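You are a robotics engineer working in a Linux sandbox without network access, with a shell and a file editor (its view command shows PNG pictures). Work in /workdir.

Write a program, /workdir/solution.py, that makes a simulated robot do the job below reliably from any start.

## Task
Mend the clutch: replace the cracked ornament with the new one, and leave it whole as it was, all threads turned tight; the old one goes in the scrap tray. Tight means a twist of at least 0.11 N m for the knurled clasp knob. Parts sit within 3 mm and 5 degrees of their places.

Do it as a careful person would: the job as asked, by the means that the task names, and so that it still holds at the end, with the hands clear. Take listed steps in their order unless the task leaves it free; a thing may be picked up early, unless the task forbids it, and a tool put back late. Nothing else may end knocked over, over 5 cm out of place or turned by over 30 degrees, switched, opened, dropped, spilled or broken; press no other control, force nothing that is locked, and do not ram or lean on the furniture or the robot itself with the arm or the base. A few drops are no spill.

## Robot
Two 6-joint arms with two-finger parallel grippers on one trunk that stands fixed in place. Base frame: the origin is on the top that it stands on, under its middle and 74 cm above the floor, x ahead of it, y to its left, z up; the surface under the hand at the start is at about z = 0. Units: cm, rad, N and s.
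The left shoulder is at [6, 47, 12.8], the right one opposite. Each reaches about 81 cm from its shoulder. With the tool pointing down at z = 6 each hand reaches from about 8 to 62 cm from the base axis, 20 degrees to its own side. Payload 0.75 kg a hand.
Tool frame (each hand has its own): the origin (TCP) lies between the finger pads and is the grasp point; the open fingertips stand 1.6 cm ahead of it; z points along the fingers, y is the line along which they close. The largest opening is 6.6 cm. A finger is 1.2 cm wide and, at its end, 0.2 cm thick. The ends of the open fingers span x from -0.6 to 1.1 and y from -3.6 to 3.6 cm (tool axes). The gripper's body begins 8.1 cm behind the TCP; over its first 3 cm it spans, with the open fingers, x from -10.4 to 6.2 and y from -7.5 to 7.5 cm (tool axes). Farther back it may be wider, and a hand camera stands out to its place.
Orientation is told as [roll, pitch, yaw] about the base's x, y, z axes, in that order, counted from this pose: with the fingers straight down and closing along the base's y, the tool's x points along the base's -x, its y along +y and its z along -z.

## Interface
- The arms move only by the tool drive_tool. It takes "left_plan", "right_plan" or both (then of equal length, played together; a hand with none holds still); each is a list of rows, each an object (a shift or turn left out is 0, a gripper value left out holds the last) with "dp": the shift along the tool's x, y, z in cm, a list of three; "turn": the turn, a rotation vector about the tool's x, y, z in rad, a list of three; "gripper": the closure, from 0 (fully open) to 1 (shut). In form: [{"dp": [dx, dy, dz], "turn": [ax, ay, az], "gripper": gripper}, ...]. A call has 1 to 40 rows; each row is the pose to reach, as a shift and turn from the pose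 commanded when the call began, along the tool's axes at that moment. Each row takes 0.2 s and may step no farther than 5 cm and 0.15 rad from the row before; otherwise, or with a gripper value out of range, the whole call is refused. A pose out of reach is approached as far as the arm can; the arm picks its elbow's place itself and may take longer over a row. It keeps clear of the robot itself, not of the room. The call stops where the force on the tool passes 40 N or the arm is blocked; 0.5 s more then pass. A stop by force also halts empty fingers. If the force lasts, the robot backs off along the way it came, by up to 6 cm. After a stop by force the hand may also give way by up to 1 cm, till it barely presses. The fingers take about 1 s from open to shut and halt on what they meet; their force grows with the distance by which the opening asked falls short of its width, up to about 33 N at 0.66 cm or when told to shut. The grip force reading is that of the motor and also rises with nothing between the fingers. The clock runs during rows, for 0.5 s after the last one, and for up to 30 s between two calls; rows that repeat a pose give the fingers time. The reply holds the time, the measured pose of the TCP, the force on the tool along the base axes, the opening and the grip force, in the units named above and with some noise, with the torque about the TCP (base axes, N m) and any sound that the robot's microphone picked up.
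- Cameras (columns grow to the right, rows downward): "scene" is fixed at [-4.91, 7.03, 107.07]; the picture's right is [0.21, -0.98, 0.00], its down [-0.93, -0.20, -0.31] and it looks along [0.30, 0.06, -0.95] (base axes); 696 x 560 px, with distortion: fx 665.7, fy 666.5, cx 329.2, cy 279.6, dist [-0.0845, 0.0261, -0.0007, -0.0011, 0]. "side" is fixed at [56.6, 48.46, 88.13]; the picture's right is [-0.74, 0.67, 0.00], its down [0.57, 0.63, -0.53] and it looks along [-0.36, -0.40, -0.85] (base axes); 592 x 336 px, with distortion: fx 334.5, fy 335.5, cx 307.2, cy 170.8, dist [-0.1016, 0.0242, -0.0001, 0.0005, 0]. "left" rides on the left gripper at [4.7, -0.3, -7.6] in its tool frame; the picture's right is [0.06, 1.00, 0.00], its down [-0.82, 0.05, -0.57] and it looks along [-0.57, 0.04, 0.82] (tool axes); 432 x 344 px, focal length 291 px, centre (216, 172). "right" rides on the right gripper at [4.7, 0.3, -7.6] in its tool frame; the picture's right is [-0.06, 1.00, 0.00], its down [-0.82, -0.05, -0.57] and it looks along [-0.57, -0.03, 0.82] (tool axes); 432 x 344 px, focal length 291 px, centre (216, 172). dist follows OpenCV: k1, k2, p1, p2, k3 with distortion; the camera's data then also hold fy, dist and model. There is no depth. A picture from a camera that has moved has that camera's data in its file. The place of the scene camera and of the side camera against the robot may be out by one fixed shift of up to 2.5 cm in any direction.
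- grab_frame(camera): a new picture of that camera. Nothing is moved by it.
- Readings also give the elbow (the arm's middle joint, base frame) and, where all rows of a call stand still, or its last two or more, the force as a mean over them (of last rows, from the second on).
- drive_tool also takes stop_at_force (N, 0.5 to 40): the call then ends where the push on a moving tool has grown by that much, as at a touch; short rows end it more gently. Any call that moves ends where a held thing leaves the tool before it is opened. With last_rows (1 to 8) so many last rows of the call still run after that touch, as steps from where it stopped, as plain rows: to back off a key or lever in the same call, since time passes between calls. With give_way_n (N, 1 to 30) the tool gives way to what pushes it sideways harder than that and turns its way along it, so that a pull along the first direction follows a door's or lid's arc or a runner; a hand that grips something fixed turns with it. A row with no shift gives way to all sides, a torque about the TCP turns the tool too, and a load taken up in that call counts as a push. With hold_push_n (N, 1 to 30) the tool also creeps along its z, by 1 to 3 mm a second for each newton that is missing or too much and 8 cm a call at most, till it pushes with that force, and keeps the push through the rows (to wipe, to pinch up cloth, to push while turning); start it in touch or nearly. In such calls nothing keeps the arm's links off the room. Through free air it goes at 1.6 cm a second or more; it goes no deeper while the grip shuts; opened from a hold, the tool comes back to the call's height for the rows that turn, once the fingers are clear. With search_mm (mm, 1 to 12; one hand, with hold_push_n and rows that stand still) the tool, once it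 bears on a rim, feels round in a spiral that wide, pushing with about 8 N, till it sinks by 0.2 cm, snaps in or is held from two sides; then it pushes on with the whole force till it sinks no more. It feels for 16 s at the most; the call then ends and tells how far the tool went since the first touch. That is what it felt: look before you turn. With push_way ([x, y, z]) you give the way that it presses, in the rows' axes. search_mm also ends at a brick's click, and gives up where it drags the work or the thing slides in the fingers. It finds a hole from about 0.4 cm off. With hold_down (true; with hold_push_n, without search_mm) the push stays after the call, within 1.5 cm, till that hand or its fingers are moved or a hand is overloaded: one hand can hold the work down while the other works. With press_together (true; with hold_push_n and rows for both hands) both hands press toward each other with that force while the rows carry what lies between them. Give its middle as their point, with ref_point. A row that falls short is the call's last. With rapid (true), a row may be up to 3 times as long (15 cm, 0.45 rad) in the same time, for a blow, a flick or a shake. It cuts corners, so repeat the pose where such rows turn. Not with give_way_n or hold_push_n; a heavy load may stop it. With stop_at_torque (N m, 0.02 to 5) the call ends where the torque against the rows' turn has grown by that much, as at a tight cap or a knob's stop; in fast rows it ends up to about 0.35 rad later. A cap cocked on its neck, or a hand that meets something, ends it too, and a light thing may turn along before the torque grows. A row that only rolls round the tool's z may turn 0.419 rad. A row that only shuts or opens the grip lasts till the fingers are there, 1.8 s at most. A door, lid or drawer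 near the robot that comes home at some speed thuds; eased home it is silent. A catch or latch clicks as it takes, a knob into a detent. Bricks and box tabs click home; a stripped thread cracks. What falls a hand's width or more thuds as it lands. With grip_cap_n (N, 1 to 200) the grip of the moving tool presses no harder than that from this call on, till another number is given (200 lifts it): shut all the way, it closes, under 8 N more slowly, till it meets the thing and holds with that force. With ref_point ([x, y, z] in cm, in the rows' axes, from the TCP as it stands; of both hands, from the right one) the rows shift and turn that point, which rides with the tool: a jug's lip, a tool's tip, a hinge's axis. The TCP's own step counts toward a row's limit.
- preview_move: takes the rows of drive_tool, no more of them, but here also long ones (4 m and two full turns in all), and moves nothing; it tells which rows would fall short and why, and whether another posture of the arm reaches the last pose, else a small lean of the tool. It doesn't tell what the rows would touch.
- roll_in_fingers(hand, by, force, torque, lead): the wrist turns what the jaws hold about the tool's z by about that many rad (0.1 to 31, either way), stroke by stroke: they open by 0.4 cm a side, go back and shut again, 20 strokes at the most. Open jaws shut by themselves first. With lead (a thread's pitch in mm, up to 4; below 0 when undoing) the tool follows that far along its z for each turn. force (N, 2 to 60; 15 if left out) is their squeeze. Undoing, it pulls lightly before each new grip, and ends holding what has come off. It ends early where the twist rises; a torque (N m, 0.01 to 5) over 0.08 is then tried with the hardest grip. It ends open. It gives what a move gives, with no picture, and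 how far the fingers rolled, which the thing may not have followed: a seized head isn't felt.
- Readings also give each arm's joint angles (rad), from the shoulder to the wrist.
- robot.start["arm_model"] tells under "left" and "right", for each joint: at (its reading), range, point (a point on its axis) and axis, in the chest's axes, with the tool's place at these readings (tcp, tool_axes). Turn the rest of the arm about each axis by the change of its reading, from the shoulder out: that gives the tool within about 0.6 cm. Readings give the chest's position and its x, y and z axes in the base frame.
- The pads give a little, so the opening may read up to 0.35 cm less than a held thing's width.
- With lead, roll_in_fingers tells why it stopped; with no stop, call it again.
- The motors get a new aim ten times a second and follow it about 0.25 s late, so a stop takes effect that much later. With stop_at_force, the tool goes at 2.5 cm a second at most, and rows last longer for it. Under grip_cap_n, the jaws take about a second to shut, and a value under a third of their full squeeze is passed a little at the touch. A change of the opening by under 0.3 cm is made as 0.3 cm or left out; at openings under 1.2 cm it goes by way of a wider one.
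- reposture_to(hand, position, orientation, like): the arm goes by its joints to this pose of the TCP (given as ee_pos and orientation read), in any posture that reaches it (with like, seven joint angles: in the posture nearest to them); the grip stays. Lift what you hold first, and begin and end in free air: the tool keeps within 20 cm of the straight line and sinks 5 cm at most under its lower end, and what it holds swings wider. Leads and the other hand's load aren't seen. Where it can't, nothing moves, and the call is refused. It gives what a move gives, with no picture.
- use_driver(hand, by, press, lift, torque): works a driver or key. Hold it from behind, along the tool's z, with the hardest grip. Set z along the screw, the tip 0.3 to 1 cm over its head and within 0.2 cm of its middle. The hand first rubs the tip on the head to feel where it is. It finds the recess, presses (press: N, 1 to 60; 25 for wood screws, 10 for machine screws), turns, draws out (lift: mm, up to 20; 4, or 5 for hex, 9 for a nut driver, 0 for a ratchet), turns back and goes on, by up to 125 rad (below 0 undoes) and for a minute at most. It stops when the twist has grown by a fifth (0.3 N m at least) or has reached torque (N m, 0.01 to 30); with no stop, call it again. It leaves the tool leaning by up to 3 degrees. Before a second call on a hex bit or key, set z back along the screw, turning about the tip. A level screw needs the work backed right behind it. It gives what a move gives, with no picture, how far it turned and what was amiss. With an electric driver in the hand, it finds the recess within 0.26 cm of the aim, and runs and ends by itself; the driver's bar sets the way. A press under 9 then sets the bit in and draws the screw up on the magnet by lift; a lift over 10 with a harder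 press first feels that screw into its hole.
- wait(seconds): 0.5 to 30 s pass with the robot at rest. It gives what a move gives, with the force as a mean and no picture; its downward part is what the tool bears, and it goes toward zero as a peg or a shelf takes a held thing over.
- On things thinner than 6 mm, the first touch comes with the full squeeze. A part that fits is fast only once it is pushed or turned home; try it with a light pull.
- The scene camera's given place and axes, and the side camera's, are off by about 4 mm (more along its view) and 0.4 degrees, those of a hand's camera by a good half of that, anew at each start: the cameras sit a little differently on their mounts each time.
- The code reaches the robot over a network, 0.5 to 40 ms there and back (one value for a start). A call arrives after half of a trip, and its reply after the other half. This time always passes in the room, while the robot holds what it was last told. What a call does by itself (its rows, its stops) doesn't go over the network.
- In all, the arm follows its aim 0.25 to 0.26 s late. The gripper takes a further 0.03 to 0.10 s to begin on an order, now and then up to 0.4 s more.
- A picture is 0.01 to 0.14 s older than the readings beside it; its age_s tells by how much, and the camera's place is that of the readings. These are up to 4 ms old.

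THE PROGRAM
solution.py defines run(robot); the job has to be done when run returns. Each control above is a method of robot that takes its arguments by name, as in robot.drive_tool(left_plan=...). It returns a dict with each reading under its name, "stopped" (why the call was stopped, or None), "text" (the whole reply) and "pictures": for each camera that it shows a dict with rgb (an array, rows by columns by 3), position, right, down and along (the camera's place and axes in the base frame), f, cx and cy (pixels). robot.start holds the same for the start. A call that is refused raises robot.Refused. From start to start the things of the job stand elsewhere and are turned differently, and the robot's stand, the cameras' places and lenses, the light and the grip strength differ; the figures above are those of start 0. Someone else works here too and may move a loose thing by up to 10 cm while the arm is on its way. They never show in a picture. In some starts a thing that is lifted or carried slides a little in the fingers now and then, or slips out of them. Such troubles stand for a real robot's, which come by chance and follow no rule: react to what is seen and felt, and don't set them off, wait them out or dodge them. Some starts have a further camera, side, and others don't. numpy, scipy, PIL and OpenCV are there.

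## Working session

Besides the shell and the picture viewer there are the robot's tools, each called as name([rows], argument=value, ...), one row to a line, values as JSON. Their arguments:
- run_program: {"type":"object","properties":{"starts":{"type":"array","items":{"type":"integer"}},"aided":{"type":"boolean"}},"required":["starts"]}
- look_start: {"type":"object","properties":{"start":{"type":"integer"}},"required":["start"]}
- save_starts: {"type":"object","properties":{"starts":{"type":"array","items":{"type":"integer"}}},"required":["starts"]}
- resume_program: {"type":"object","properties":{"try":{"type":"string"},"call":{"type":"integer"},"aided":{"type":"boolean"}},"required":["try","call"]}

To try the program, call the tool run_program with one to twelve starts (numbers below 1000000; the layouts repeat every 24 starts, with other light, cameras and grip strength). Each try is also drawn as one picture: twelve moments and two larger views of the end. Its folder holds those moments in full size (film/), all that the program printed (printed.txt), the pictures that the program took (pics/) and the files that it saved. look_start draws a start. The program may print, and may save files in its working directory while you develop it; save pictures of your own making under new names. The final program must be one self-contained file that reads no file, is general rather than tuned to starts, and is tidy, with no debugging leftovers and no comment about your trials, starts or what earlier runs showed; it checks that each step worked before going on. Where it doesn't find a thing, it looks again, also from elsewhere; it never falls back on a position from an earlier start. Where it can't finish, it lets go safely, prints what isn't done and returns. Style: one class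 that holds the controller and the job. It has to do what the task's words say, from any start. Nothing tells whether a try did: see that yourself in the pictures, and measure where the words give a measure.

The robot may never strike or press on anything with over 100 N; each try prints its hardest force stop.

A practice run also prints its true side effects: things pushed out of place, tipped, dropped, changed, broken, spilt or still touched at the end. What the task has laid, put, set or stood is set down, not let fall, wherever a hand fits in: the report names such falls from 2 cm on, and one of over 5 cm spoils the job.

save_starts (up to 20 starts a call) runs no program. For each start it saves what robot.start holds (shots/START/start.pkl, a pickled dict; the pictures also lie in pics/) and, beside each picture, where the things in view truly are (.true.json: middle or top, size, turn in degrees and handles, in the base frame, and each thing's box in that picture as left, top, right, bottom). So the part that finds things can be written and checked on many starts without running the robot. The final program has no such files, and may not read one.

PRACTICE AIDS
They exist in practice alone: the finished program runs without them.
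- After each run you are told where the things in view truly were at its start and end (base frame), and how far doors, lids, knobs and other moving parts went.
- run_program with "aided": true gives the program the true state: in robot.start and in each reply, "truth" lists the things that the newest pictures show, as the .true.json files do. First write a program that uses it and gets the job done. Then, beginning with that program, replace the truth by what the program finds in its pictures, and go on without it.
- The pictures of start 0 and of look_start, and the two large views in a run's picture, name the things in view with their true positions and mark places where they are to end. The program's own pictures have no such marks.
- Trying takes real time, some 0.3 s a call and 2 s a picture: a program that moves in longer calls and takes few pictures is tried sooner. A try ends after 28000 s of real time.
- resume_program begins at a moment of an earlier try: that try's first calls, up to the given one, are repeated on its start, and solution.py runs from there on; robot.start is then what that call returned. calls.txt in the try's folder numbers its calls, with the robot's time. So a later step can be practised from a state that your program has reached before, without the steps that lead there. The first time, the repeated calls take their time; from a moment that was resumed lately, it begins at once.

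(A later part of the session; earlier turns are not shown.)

```bash
cd /workdir && sed -n 860,1400p src/main.py
```

```text
        return fit_edges(picture, (blue - green) / 8, clutch_edges, place, prior, widths, start, usable)

    def adopt(self, arm, clutch, fit):
        """Take over a fit of the clutch if it is a good one, and tell whether it was."""
        if fit.share < 0.6 or fit.hits < 35:
            return False
        arm.offsets = arm.offsets + fit.x[:6]
        arm.mount = nudged(arm.mount, fit.x[6:12])
        arm.clutch = self.clutch = nudged(clutch, fit.x[12:])
        arm.doubt = fit.covariance
        return True

    def first_sight(self, arm, prior):
        """Make out the clutch with an arm whose wrist may still be off by several degrees."""
        picture, tries = self.grab(arm.name), []
        for roll, pitch, flip in product((0, -0.06, 0.06), (0, -0.06, 0.06), (0, np.pi)):
            offsets, clutch = np.array([0, 0, 0, roll, pitch, 0]), self.clutch @ pose(turn=(0, 0, flip))
            camera = forward(arm, self.angles(arm) + arm.offsets + offsets) @ arm.mount
            view = overhead(picture, camera, apply(clutch, (0, 0, TOP)), 18, 0.15)
            yaws = np.arctan2(clutch[1, 0], clutch[0, 0]) + np.linspace(-0.2, 0.2, 11)
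            change = inv(clutch) @ clutch_on(view, yaws, -np.inf)
            start = np.r_[offsets, np.zeros(6), change[:3, 3], turn_of(change)]
            tries.append((clutch, self.fit_clutch(arm, picture, clutch, prior, (8, 5, 3, 2, 2), start)))
        return self.adopt(arm, *max(tries, key=lambda entry: entry[1].hits * entry[1].share))

    def watch_clutch(self, arm, picture=None, touched=False):
        """Bring the clutch's pose up to date; it has some play in its holder."""
        picture = picture or self.grab(arm.name)
        play = spread(0.25, 0.015) if touched else spread(0.04, 0.002)
        prior = arm.doubt + block_diag(np.zeros((12, 12)), play)
        fits = [self.fit_clutch(arm, picture, arm.clutch, prior, widths)
                for widths in ((4, 3, 2, 2), (12, 8, 5, 3, 2, 2), (24, 16, 8, 5, 3, 2, 2))]
        return self.adopt(arm, arm.clutch, max(fits, key=lambda fit: fit.hits))

    def fit_part(self, arm, picture, part, guess, prior):
        """A part's pose in the tool frame, starting from a guess at it, or None."""
        red, green, blue = channels(picture)
        image = 40 * (red - blue) / (red + blue + 30) if part is self.knob else ((green + blue) / 2 - red) / 6

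        def usable(points, _pixels):
            return abs(apply(arm.mount, points)[:, 1]) < (self.opening(arm) / 2 - 0.05 if arm.part else np.inf)

        def place(x):
            return inv(arm.mount) @ nudged(guess, x)

        fits = [fit_edges(picture, image, lambda eye: part_edges(part, eye), place, prior, widths, usable=usable)
                for widths in ((5, 3, 2, 2), (16, 10, 6, 4, 2, 2), (30, 20, 10, 6, 4, 2, 2))]
        fit = max(fits, key=lambda fit: fit.hits)
        if part is not self.new:
            return nudged(guess, fit.x) if fit.share > 0.45 and fit.hits > 25 else None
        ray = guess[:3, :3].T @ (guess - arm.mount)[:3, 3] / 10
        starts = [np.r_[fit.x[:3] + depth * ray, turn_of(pose(turn=tilt * guess[1, :3]) @ pose(turn=(0, 0, spin)))]
                  for depth in (-0.3, 0, 0.3) for spin in np.arange(-0.5, 0.5, 1 / 16) * STONE_STEP
                  for tilt in (np.arange(-0.6, 0.65, 0.1) if arm.part else [0])]
        fit = fit_stones(picture, image, place, prior + spread(0, (0, 0, 1)), starts)
        return nudged(guess, fit.x) if fit.share > 0.55 and fit.hits > 10 else None

    def watch_held(self, arm, picture):
        """Measure anew how the part sits in the fingers; the ornaments swivel between them."""
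        if arm.part is self.new:
            held = self.fit_part(arm, picture, arm.part, arm.held, spread(0.3, 0.2))
        else:
            held = self.fit_part(arm, picture, arm.part, arm.gripped, spread(0.2, 0.01))
        if held is not None:
            arm.held = held
        return held is not None

    def watch_both(self, arm, touched=False):
        """Measure the held part and the clutch in one picture; tells whether both were made out."""
        picture = self.grab(arm.name)
        return self.watch_held(arm, picture) & self.watch_clutch(arm, picture, touched)

    def spot(self, arm, part):
        """Note where a part stands on the table by the hand's camera; tells whether it was seen."""
        picture, tool = self.grab(arm.name), self.tool(arm)
        view = overhead(picture, tool @ arm.mount, (*part.place[:2], arm.floor + HALF_HEIGHT), 14, 0.08)
        for point in sorted(patches(view, part), key=lambda point: norm(point - part.place)):
            found = self.fit_part(arm, picture, part, inv(tool) @ pose(point), spread((0.4, 0.4, 0.25), 0.002))
            if found is not None:
                part.place = (tool @ found)[:3, 3]
                return True
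        return False

    def height_on_stud(self, arm, part):
        """How high above its seat a part sits on the stud, or None if it is not seen there."""
        for turn in (0, 0.8):
            self.face(arm, self.seat(arm, part)[:3, 3], 15, turn)
            picture = self.grab(arm.name)
            if self.watch_clutch(arm, picture, True):
                guess = inv(self.tool(arm)) @ self.seat(arm, part, 0.2)
                found = self.fit_part(arm, picture, part, guess, spread((0.05, 0.05, 0.3), 0.01))
                miss = (np.inf,) * 3 if found is None else (inv(guess) @ found)[:3, 3]
                if norm(miss[:2]) < 0.5:
                    return miss[2] + 0.2
        return None

    # Handling

    def seat(self, arm, part, height=0.0):
        """The pose of a part on the stud, `height` above its seat."""
        return arm.clutch @ pose((0, 0, part.seat + height))

    def pick_up(self, arm, part, lean):
        """Take a part off the table and lift it a little."""
        self.use(arm)
        self.open_to(arm, FULL_OPENING)
        self.face(arm, part.place * (1, 1, 0) + (0, 0, arm.floor + HALF_HEIGHT), 20)
        seen = self.spot(arm, part)
        for _ in range(3):
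            if not seen:
                raise RuntimeError(f'the {part.name} is not where it was')
            expected = part.place
            target = self.grip_pose(arm, part, expected, lean)
            self.travel(arm, raised(target, 3))
            self.settle(arm, raised(target, 3), 0.3)
            seen = self.spot(arm, part)
            if seen and norm(part.place - expected) < 0.8:
                break
        else:
            raise RuntimeError(f'the {part.name} does not keep still')
        self.settle(arm, pose(part.place - expected) @ raised(target, 1))
        self.slide(arm, part.grip, pose(part.place), 0, 0.12, 0.4)
        self.grasp(arm, part, pose(part.place))
        self.shift(arm, 3)
        if not self.watch_held(arm, self.grab(arm.name)):
            raise RuntimeError(f'the {part.name} does not sit well in the fingers')

    def hover(self, arm, point, lean):
        """Bring the held part to just above a point."""
        target = raised(self.grip_pose(arm, arm.part, point, lean, arm.held[:3, 3]), 3.5)
        self.travel(arm, target)
        self.settle(arm, target, 0.4)

    def put_down(self, arm, point):
        """Lower the held part till it stands at the point below it, let go and rise."""
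        part = arm.part
        self.slide(arm, arm.held[:3, 3], pose(point), -1.5, 0.4, 0.4)
        part.place = (self.tool(arm) @ arm.held)[:3, 3]
        self.open_to(arm, part.width + 1.6)
        self.shift(arm, 5)

    def set_aside(self, arm):
        """Stand the held part on a free place of the table."""
        lean = np.arctan2(-arm.gripped[0, 2], -arm.gripped[2, 2])
        point = self.free_spot(arm, arm.part, lean)
        self.hover(arm, point, lean)
        self.put_down(arm, point)

    def fetch(self, part, goal, arms, leans=LEANS):
        """Pick a part off the table in a way that suits a goal, if need be by way of a free place."""
        for _ in range(2):
            plan = self.plan(part, [part.place, goal], arms, leans)
            first = plan or self.plan(part, [part.place], self.arms)
            if not first:
                break
            self.pick_up(first.arm, part, first.lean)
            if plan:
                return plan
            self.set_aside(first.arm)
        raise RuntimeError(f'no arm can take the {part.name} there')

    def reach_stud(self, arm, part, lean, height=0.0):
        """Put the open fingers round a part that sits on the stud."""
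        self.open_to(arm, FULL_OPENING)
        origin = self.seat(arm, part, height)
        target = self.grip_pose(arm, part, origin[:3, 3], lean)
        self.travel(arm, raised(target, 3))
        if not self.watch_clutch(arm, touched=True):
            raise RuntimeError('the clutch is not made out from close by')
        self.settle(arm, pose((self.seat(arm, part, height) - origin)[:3, 3]) @ raised(target, 1.2))
        self.watch_clutch(arm)
        if not self.slide(arm, part.grip, self.seat(arm, part, height), 0):
            raise RuntimeError(f'the fingers do not get round the {part.name}')

    def lift_off(self, arm):
        """Draw the held part off the stud; tells whether it came, without the clutch."""
        middle, resting = arm.held[:3, 3], arm.clutch
        start = self.foot(arm)[2] + HALF_HEIGHT
        self.slide(arm, middle, resting, start + 0.7, 0.15)
        self.watch_both(arm, True)
        if (arm.clutch - resting)[2, 3] > 0.4:
            self.slide(arm, middle, resting, start, 0.2)
            return False
        if not self.slide(arm, middle, arm.clutch, STUD_LENGTH + HALF_HEIGHT + 0.9, 0.15):
            raise RuntimeError(f'the {arm.part.name} sticks on the stud')
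        return True

    def offer(self, arm, yaw, lean):
        """Lower the held part onto the stud till it rests there."""
        part = arm.part

        def target(rise):
            middle = self.seat(arm, part, STUD_LENGTH + HALF_HEIGHT - part.seat + rise)[:3, 3]
            frame = hand_pose(middle, yaw, lean, arm.held[:3, 3])
            held = inv(arm.clutch) @ frame @ arm.held
            askew = np.cross(held[:3, 2], (0, 0, 1))
            if part is self.new:
                askew[2] = -np.angle(complex(*held[:2, 0]) ** 12) / 12
            return pose(middle, arm.clutch[:3, :3] @ askew) @ pose(-middle) @ frame

        def look(touched=False):
            if not self.watch_both(arm, touched):
                raise RuntimeError(f'the {part.name} and the stud are not made out')
            if (inv(arm.gripped) @ arm.held)[2, 2] < np.cos(0.3):
                raise RuntimeError(f'the {part.name} has swivelled in the fingers')
            return apply(arm.held, (0, 0, -HALF_HEIGHT))

        self.travel(arm, target(2))
        for _ in range(4):
            look(True)
            self.settle(arm, target(1.5))
            self.slide(arm, look(), arm.clutch, STUD_LENGTH + 0.35)
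            foot = look()
            self.centre(arm, foot, arm.clutch, 0.06)
            self.slide(arm, foot, arm.clutch, STUD_LENGTH - 0.5, 0.1, 0.18)
            foot = look(True)
            if self.caught(arm):
                self.slide(arm, foot, arm.clutch, -0.5, 0.15)
                return
            self.slide(arm, foot, arm.clutch, STUD_LENGTH + 1, 1.0, 0.4)
        raise RuntimeError(f'the {part.name} does not go onto the stud')

    def caught(self, arm):
        """Whether the stud has entered the part that was lowered onto it.

        The knob's distance from the camera is uncertain, but the height at which it rests is not.
        """
        foot = self.foot(arm)
        if arm.part is self.new:
            return foot[2] < STUD_LENGTH - 0.25 and norm(foot[:2]) < 0.3
        ray = (inv(arm.clutch) @ self.tool(arm) @ (arm.held - arm.mount))[:3, 3]
        if norm((foot + ray * (self.knob.seat + THREAD_LENGTH - HALF_HEIGHT - foot[2]) / ray[2])[:2]) < 0.22:
            return True
        arm.gripped = pose((arm.held - arm.mount)[:3, 3] * (STUD_LENGTH - foot[2]) / ray[2]) @ arm.held
        return False

    # Turning the knob

    def regrip(self, arm, angle, offset=0.1):
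        """Open, roll the wrist to an angle and grip the knob again, `offset` off the tool's axis."""
        grip = (offset, 0, self.knob.grip[2])
        seat = self.seat(arm, self.knob, np.clip(self.undone / THREAD_ANGLE, 0, 1) * THREAD_LENGTH)
        self.open_to(arm, self.knob.width + 1.6)
        self.roll(arm, angle)
        if abs(apply(inv(seat) @ self.tool(arm), grip)[2]) > 0.25:
            self.slide(arm, grip, seat, 0, 0.2)
        self.centre(arm, grip, seat, 0.11)
        self.grasp(arm, self.knob, seat)

    def stroke(self, arm, angle, step=0.4, **options):
        """Turn the gripped knob by rolling the wrist to an angle; tells whether it got there."""
        before = self.angles(arm)[5]
        free = self.roll(arm, angle, step, **options)
        self.undone += self.angles(arm)[5] - before
        return free

    def tighten(self, arm):
        """Turn the knob on by small steps; returns the twist that it took, less the wrist's own."""
        self.open_to(arm, self.knob.width + 1.6)
        self.roll(arm, 1.0)
        drag = np.mean([self.roll(arm, 0.95 - 0.05 * count) * self.twist(arm) for count in range(6)])
        self.regrip(arm, arm.command[5], 0.3)
        twists = [0.0]
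        for _ in range(16):
            self.stroke(arm, arm.command[5] - 0.05)
            twists.append(self.twist(arm) - drag)
            borne = np.convolve(twists, (0.5, 0.5)).max()
            if borne > AMPLY_TIGHT or twists[-1] < borne - 0.1:
                break
        return borne

    # The job

    def survey(self, again):
        if again:
            self.cameras.reverse()
        self.map_table()
        seen = self.clutch = self.search('clutch', PLATE_HEIGHT + TOP, None, clutch_on)
        arm = self.nearest(self.clutch[:3, 3])
        self.find_tray()
        self.use(arm)
        self.skew = np.clip((arm.clutch - seen)[:3, 3] * (1, 1, 0), -3, 3)
        self.tray = pose(self.skew) @ self.tray
        self.table.points += self.skew

    def take_knob_off(self, again):
        knob, arm = self.knob, self.nearest(self.clutch[:3, 3])
        self.use(arm)
        if again and self.undone > THREAD_ANGLE and self.height_on_stud(arm, knob) is None:
            return
        self.reach_stud(arm, knob, 0, min(self.undone / THREAD_ANGLE, 1) * THREAD_LENGTH)
        if self.undone < 0.5:
            self.regrip(arm, arm.command[5] - 0.3, 0.3)
            self.stroke(arm, arm.command[5] + 0.6, 0.1)
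        for extra in (1.5, 10, 20, 35):
            while not arm.part or self.undone < THREAD_ANGLE + extra:
                self.regrip(arm, -WRIST_ROLL)
                self.stroke(arm, WRIST_ROLL)
            if self.lift_off(arm):
                self.set_aside(arm)
                return
        raise RuntimeError('the knob does not come off')

    def scrap_old_ornament(self, again):
        old, arm = self.old, self.nearest(self.clutch[:3, 3])
        self.use(arm)
        if again and old.place is not None and self.height_on_stud(arm, old) is None:
            self.find_tray()
            self.find(old)
            if self.in_tray(old.place):
                return
            plan = self.fetch(old, self.tray[:3, 3] + (0, 0, HALF_HEIGHT), self.arms)
        else:
            plan = self.take_old_ornament_off()
        arm = plan.arm
        for _ in range(5):
            point = np.r_[self.tray[:2, 3], arm.floor + TRAY_FLOOR + HALF_HEIGHT]
            self.hover(arm, point, plan.lean)
            seen = tray_on(self.hand_view(arm, point, TRAY_RIM), 0.22)
            if seen is None:
                self.find_tray()
                continue
            self.tray = seen
            if norm(seen[:2, 3] - point[:2]) < 1.2:
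                break
        else:
            raise RuntimeError('the tray does not keep still')
        self.put_down(arm, point)
        self.face(arm, point, 22)
        if not any(self.in_tray(point) for point in patches(self.hand_view(arm, point, TRAY_FLOOR + HALF_HEIGHT), old)):
            raise RuntimeError('the cracked ornament is not seen in the tray')

    def in_tray(self, point):
        return box_distance(point, self.tray, (*TRAY_HALF, 50)) < -1

    def take_old_ornament_off(self):
        """Get the cracked ornament into a hand that can take it to the tray; returns the plan."""
        old = self.old
        start, goal = apply(self.clutch, (0, 0, old.seat)), self.tray[:3, 3] + (0, 0, HALF_HEIGHT)
        plan = self.plan(old, [start, goal], self.arms)
        first = plan or self.plan(old, [start], self.arms)
        if not first:
            raise RuntimeError('no arm can take the cracked ornament')
        self.use(first.arm)
        self.reach_stud(first.arm, old, first.lean)
        self.grasp(first.arm, old, self.seat(first.arm, old))
        if not self.lift_off(first.arm):
            raise RuntimeError('the cracked ornament sticks on the stud')
        if plan:
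            return plan
        self.set_aside(first.arm)
        return self.fetch(old, goal, self.arms)

    def fit_new_ornament(self, again):
        new, arm = self.new, self.nearest(self.clutch[:3, 3])
        if again and new.place is not None:
            self.use(arm)
            if self.height_on_stud(arm, new) is not None:
                return
        self.find(new)
        plan = self.fetch(new, apply(self.clutch, (0, 0, new.seat)), self.arms)
        arm = plan.arm
        self.offer(arm, plan.yaws[1], plan.lean)
        self.open_to(arm, new.width + 1.6)
        self.shift(arm, 4)
        height = self.height_on_stud(arm, new)
        if height is None or height > 0.4:
            raise RuntimeError('the new ornament is not seen on its seat')

    def put_knob_on(self, again):
        knob, arm = self.knob, self.nearest(self.clutch[:3, 3])
        self.use(arm)
        height = self.height_on_stud(arm, knob) if again else None
        if height is None:
            if again or knob.place is None:
                self.find(knob)
            plan = self.fetch(knob, apply(self.clutch, (0, 0, knob.seat)), [arm], [0])
            self.offer(arm, plan.yaws[1], 0)
            self.undone = THREAD_ANGLE
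        else:
            self.reach_stud(arm, knob, 0, height)
            self.regrip(arm, 1.0)
            self.undone = max(min(self.undone, THREAD_ANGLE), 0)
        self.shift(arm, -0.25)
        free = self.stroke(arm, max(arm.command[5] - 1.6, -WRIST_ROLL), 0.1, stop_at_torque=0.1)
        while free or self.tighten(arm) < TIGHT:
            if self.undone < -0.4 * THREAD_ANGLE:
                self.undone = THREAD_ANGLE
                raise RuntimeError('the knob does not turn tight')
            self.regrip(arm, WRIST_ROLL)
            step = 0.4 if self.undone > 2 * WRIST_ROLL + 3 else 0.14
            free = self.stroke(arm, -WRIST_ROLL, step, stop_at_torque=0.1)
        self.open_to(arm, FULL_OPENING)
        self.shift(arm, 4)
        height = self.height_on_stud(arm, knob)
        if self.undone > 2 * np.pi and (height is None or height > 0.25):
            self.take_knob_off(False)
            raise RuntimeError('the knob jammed on its thread')

    def let_go(self):
        """Get both hands empty and clear of the work without dropping anything."""
        for arm in self.arms:
            try:
                if arm.part:
                    foot = self.foot(arm)
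                    if norm(foot[:2]) > 0.4 or foot[2] > STUD_LENGTH - 0.05:
                        self.set_aside(arm)
            except RuntimeError as trouble:
                print(f'{trouble}.')
            try:
                if arm.part:
                    self.put_down(arm, (self.tool(arm) @ arm.held)[:3, 3] * (1, 1, 0))
                self.open_to(arm, FULL_OPENING)
                self.park(arm)
            except RuntimeError as trouble:
                print(f'{trouble}.')

    def mend(self):
        steps = [('find the clutch and the tray', self.survey),
                 ('take the knob off', self.take_knob_off),
                 ('put the cracked ornament in the tray', self.scrap_old_ornament),
                 ('fit the new ornament', self.fit_new_ornament),
                 ('screw the knob on tight', self.put_knob_on)]
        failures = 0
        while steps and failures < 6:
            try:
                steps[0][1](failures > 0)
                steps, failures = steps[1:], 0
            except RuntimeError as trouble:
                print(f'Could not {steps[0][0]}: {trouble}.')
                failures += 1
                self.let_go()
        self.let_go()
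        print('Not done: ' + '; '.join(name for name, _ in steps) + '.' if steps else 'The clutch is mended.')


def run(robot):
    ClutchMender(robot).mend()
```

```bash
cd /workdir && cat src/debug.py src/mk.sh dev/lg.py dev/v1.py dev/common.py; ls runs dev src
```

```text
# ================================================================ development wrapper
import pickle, sys, time, traceback
import builtins
TRACE = open('trace.txt', 'w')
def tr(*a): builtins.print(*a, file=TRACE, flush=True)
def print(*a): builtins.print(*a); tr(*a)
np.set_printoptions(precision=2, suppress=True, linewidth=200)
class Spy:
    def __init__(s, robot): s.r = robot; s.start = robot.start; s.Refused = robot.Refused; s.log = [('start', {}, robot.start)]; s.truth = {}; s.note(robot.start); s.t = 0
    def note(s, rep):
        for t in rep.get('truth', []):
            if 'centre' in t: s.truth[t['name']] = t
        s.t = rep.get('time', getattr(s, 't', 0))
    def __getattr__(s, name):
        def call(**k):
            rep = getattr(s.r, name)(**k); s.log.append((name, k, rep)); s.note(rep)
            if rep.get('stopped') or any('reach' in key or 'sound' in key or 'hear' in key for key in rep): (tr if 'torque grew' in str(rep.get('stopped')) else print)('      !!', len(s.log) - 1 - s.__dict__.get('extra', 0), name, rep.get('stopped'), [(key[:60], rep[key]) for key in rep if 'reach' in key or 'sound' in key or 'hear' in key])
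            return rep
        return call
def brief(v):
    if isinstance(v, SimpleNamespace):
        if hasattr(v, 'name'): return v.name
        return '{' + ' '.join(f'{k}={brief(x)}' for k, x in vars(v).items() if k not in ('covariance', 'tints', 'points', 'x')) + '}'
    if isinstance(v, np.ndarray): return f'T{v[:3, 3]}z{np.degrees(v[:2, 2]).round(1)}' if v.shape == (4, 4) else str(v) if v.size < 8 else '..'
    if isinstance(v, dict): return '..'
    if isinstance(v, (list, tuple)): return '[' + ','.join(brief(x) for x in v) + ']'
    if isinstance(v, (float, np.floating)): return f'{v:.2f}'
    return '..' if callable(v) else str(v)
FITS = []
_fit = fit_edges; _fs = fit_stones
def fit_edges(*a, **k):
    f = _fit(*a, **k); FITS.append(f); return f
def fit_stones(*a, **k):
    f = _fs(*a, **k); FITS[:] = [f]; return f
QUIET = set('angles tool opening grab holds drive follow move shift clearance look_up choose_yaw broadside aloft seat make_arm fit_clutch adopt fit_part views steer open_to twist foot nearest in_tray roll fixed_view hand_view'.split())
depth = [0]; SNAPS = {}
def trace(name, fn):
    def w(self, *a, **k):
        n = len(self.robot.log); depth[0] += 1; del FITS[:]; out = 'RAISED'
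        arm = a[0] if a and hasattr(a[0], 'mount') else None
        if name.startswith(('watch', 'spot', 'first')) and arm is not None: self.robot.log.append(('state', {'name': name}, {'state': pickle.dumps(arm), 'args': brief(a[1:])})); self.robot.extra = getattr(self.robot, '__dict__').get('extra', 0) + 1
        n -= self.robot.__dict__.get('extra', 0) - (1 if name.startswith(('watch', 'spot', 'first')) and arm is not None else 0)
        if depth[0] <= 4 and n - 1 not in SNAPS: SNAPS[n - 1] = pickle.dumps({k: v for k, v in vars(self).items() if k not in ('robot', 'table')} | {'reading': {k: v for k, v in self.reading.items() if k != 'pictures'}})
        try:
            out = fn(self, *a, **k); return out
        finally:
            depth[0] -= 1; s = ''; r = self.reading; T = self.robot.truth
            if name.startswith(('watch', 'spot', 'first', 'height')) and FITS:
                f = max(FITS, key=lambda f: f.hits); s += f' hits {f.hits:.0f} share {f.share:.2f}'
            if name in ('watch_clutch', 'first_sight') and arm.clutch is not None: s += f' clutch {brief(arm.clutch)} sd {np.sqrt(np.diag(arm.doubt))[12:15]}'
            if name == 'calibrate': s += f' dq {np.degrees(arm.offsets)} floor {arm.floor:.2f}'
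            if name in ('watch_held', 'watch_clutch', 'slide', 'stroke', 'grasp', 'centre') and arm.part and arm.clutch is not None:
                rel = inv(arm.clutch) @ self.tool(arm) @ arm.held
                if name == 'watch_held': s += f' held {brief(arm.held)}'
                tn = {'knob': 'knurled clasp knob', 'new ornament': 'ornament'}.get(arm.part.name, arm.part.name)
                if norm(rel[:2, 3]) < 3:
                    s += f' rel {(self.tool(arm) @ arm.held - arm.clutch)[:3, 3]} tilt {np.degrees(np.arccos(min(rel[2, 2], 1))):.1f}'
                    if tn in T and 'box clutch' in T and 'truth' in r: s += f' TRUE {np.array(T[tn]["centre"]) - T["box clutch"]["centre"] - (0, 0, 4.1)} tilt {T[tn]["tilt"]} yaw {T[tn]["yaw"]} cl {T["box clutch"]["centre"]} {T["box clutch"]["tilt"]}'
                elif tn in T and 'truth' in r: s += f' TRUE {T[tn]["centre"]} tilt {T[tn]["tilt"]}'
            if name in ('stroke', 'grasp'): s += f' undone {self.undone:.1f} tw {self.twist(arm):.2f} open {self.opening(arm)} F {r[arm.name + "_contact_force"]} M {r[arm.name + "_moment"]}'
            if name == 'settle': s += f' miss {(self.tool(arm) - a[1])[:3, 3]} {np.degrees(turn_of(inv(a[1]) @ self.tool(arm)))}'
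            m = len(self.robot.log) - self.robot.__dict__.get('extra', 0)
            if out == 'RAISED' if isinstance(out, str) else name != 'centre' or sys._getframe(1).f_code.co_name != 'slide': (print if name == 'tighten' else tr)(f'{"  " * depth[0]}[{n}-{m - 1} t{self.robot.t:.0f}] {name}({",".join(brief(x) for x in a)}) -> {brief(out)}{s}')
    return w
for _n, _f in list(vars(ClutchMender).items()):
    if callable(_f) and not _n.startswith('_') and _n not in QUIET: setattr(ClutchMender, _n, trace(_n, _f))
def run(robot):
    spy = Spy(robot); t = time.time(); job = None
    try:
        if 'RESUME' in globals():
            job = ClutchMender.__new__(ClutchMender); job.robot = spy; vars(job).update(pickle.load(open(f'/workdir/runs/{RESUME[0]}/job.pkl', 'rb')))
            if len(RESUME) > 1: vars(job).update(pickle.loads(pickle.load(open(f'/workdir/runs/{RESUME[0]}/snaps.pkl', 'rb'))[RESUME[1]]))
        else: job = ClutchMender(spy)
        (experiment if 'experiment' in globals() else ClutchMender.mend)(job)
    except Exception: traceback.print_exc(); print(traceback.format_exc())
    print('real', round(time.time() - t), 'cpu', round(time.process_time()), 'sim', spy.t)
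    pickle.dump(SNAPS, open('snaps.pkl', 'wb')); pickle.dump(spy.log, open('log.pkl', 'wb'))
    if job: pickle.dump({k: v for k, v in vars(job).items() if k != 'robot'}, open('job.pkl', 'wb'))
#!/bin/bash
# usage: mk.sh [experiment file]
cd /workdir/src; cat main.py debug.py $1 > ../solution.py; python3 -m py_compile ../solution.py && echo built
import sys; sys.path.insert(0,'/workdir/src')
from common import *
import main as M
from main import *
np.set_printoptions(precision=3,suppress=True,linewidth=180)
TN={'knob': 'knurled clasp knob', 'new ornament': 'ornament','cracked ornament':'cracked ornament'}
def frames(run):
    """pictures with the readings before them and the arm state after them"""
    L=rlog(run); out=[]; last=None; n=-1; T={}
    for i,(name,k,r) in enumerate(L):
        if name=='state': continue
        n+=1
        for t in r.get('truth',[]):
            if 'centre' in t: T[t['name']]=t
        if 'left_ee_pos' in r: last=r
        if name=='grab_frame':
            cam=k['camera']; st=None
            if cam in ('left','right'):
                c=[j for j in range(len(L)) if L[j][0]=='state' and pickle.loads(L[j][2]['state']).name==cam]
                nxt=next((j for j in range(i+1,len(L)) if L[j][0]=='drive_tool'),len(L))
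                a=[j for j in c if j>nxt]; b=[j for j in c if j<nxt]
                st=(pickle.loads(L[b[-1]][2]['state']) if b else None,pickle.loads(L[a[0]][2]['state']) if a else None)
            out.append(SimpleNamespace(n=n,cam=cam,p=r['pictures'][cam],read=last,T=dict(T),before=st and st[0],after=st and st[1]))
    return L[0][2],out
class Fake:
    def __init__(s,st): s.start=st
def over(p,pts,c=None,r=90,s=4,col=(255,0,0),gamma=1):
    u=project(p,pts); c=np.round(u.mean(0) if c is None else c).astype(int)
    im=crop((255*(p['rgb']/255.)**gamma).astype(np.uint8),c,r,s)
    for q in (u-c+r+.5)*s-.5: cv2.circle(im,tuple(np.round(q).astype(int)),1,col,-1)
    return im
from lg import *
st,F=frames(sys.argv[1]); ns=[int(a) for a in sys.argv[2:]]
save('/tmp/m.png',grid([f.p['rgb'] for f in F if f.n in ns],3))
print([f.n for f in F])
import pickle, json, glob, numpy as np, cv2
def load(i):
    s=pickle.load(open(f'/workdir/shots/{i}/start.pkl','rb'))
    T={}
    for f in glob.glob(f'/workdir/shots/{i}/pics/*.true.json'):
        for t in json.load(open(f))['things']:
            if 'centre' in t: T[t['name']]=t
    return s,T
def save(p,rgb): cv2.imwrite(p,cv2.cvtColor(np.ascontiguousarray(rgb),cv2.COLOR_RGB2BGR))
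def grid(ims,n):
    h=max(i.shape[0] for i in ims); w=max(i.shape[1] for i in ims)
    rows=(len(ims)+n-1)//n
    o=np.zeros((rows*h,n*w,3),np.uint8)
    for k,i in enumerate(ims):
        o[k//n*h:k//n*h+i.shape[0],k%n*w:k%n*w+i.shape[1]]=i
    return o
def proj(p,X):
    X=np.atleast_2d(X)-p['position']
    x=X@p['right']; y=X@p['down']; z=X@p['along']
    x=x/z;y=y/z
    if 'dist' in p:
        k1,k2,p1,p2,k3=p['dist']; r2=x*x+y*y; g=1+k1*r2+k2*r2*r2+k3*r2**3
        x,y=x*g+2*p1*x*y+p2*(r2+2*x*x), y*g+p1*(r2+2*y*y)+2*p2*x*y
    return np.c_[p['cx']+p['f']*x,p['cy']+p.get('fy',p['f'])*y]
def crop(im,c,r,s):
    im=cv2.copyMakeBorder(im,300,300,300,300,0)
    u,v=int(round(c[0]))+300,int(round(c[1]))+300
    u=np.clip(u,r,im.shape[1]-r);v=np.clip(v,r,im.shape[0]-r)
    return cv2.resize(im[v-r:v+r,u-r:u+r],None,fx=s,fy=s,interpolation=cv2.INTER_CUBIC)
def rlog(d): return pickle.load(open(glob.glob(f'/workdir/runs/{d}*/log.pkl')[0],'rb'))
def pics(L,cam=None):
    return [(t,c,p) for t,r in L for c,p in r.get('pictures',{}).items() if cam is None or c in cam]
dev:
K.pkl
V.pkl
V2.pkl
V3.pkl
W.pkl
ba.py
ba2.py
ba3.py
base.py
c1.py
col.py
common.py
f1.py
fing.py
fitgeo.py
g0.png
g1.png
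g2.png
g3.png
geo.py
h.png
hy.py
k1.py
k2.py
k3.py
kin.py
l.png
lg.py
stones.py
stones2.py
stones3.py
t_br.py
t_mask.py
t_stones.py
t_survey.py
v1.py

runs:
003_start0
004_start0
005_start0
006_start0
007_start0
008_start0
008_start10
008_start16
008_start21
009_start0
010_start0
011_start0
012_start0
013_start0
014_start0
015_start0
016_start0
017_start1
017_start2
017_start3
017_start4
017_start5
017_start6

src:
a_prims.py
debug.py
e0.py
e1.py
main.py
main_v1.py
main_v2.py
mk.sh
```

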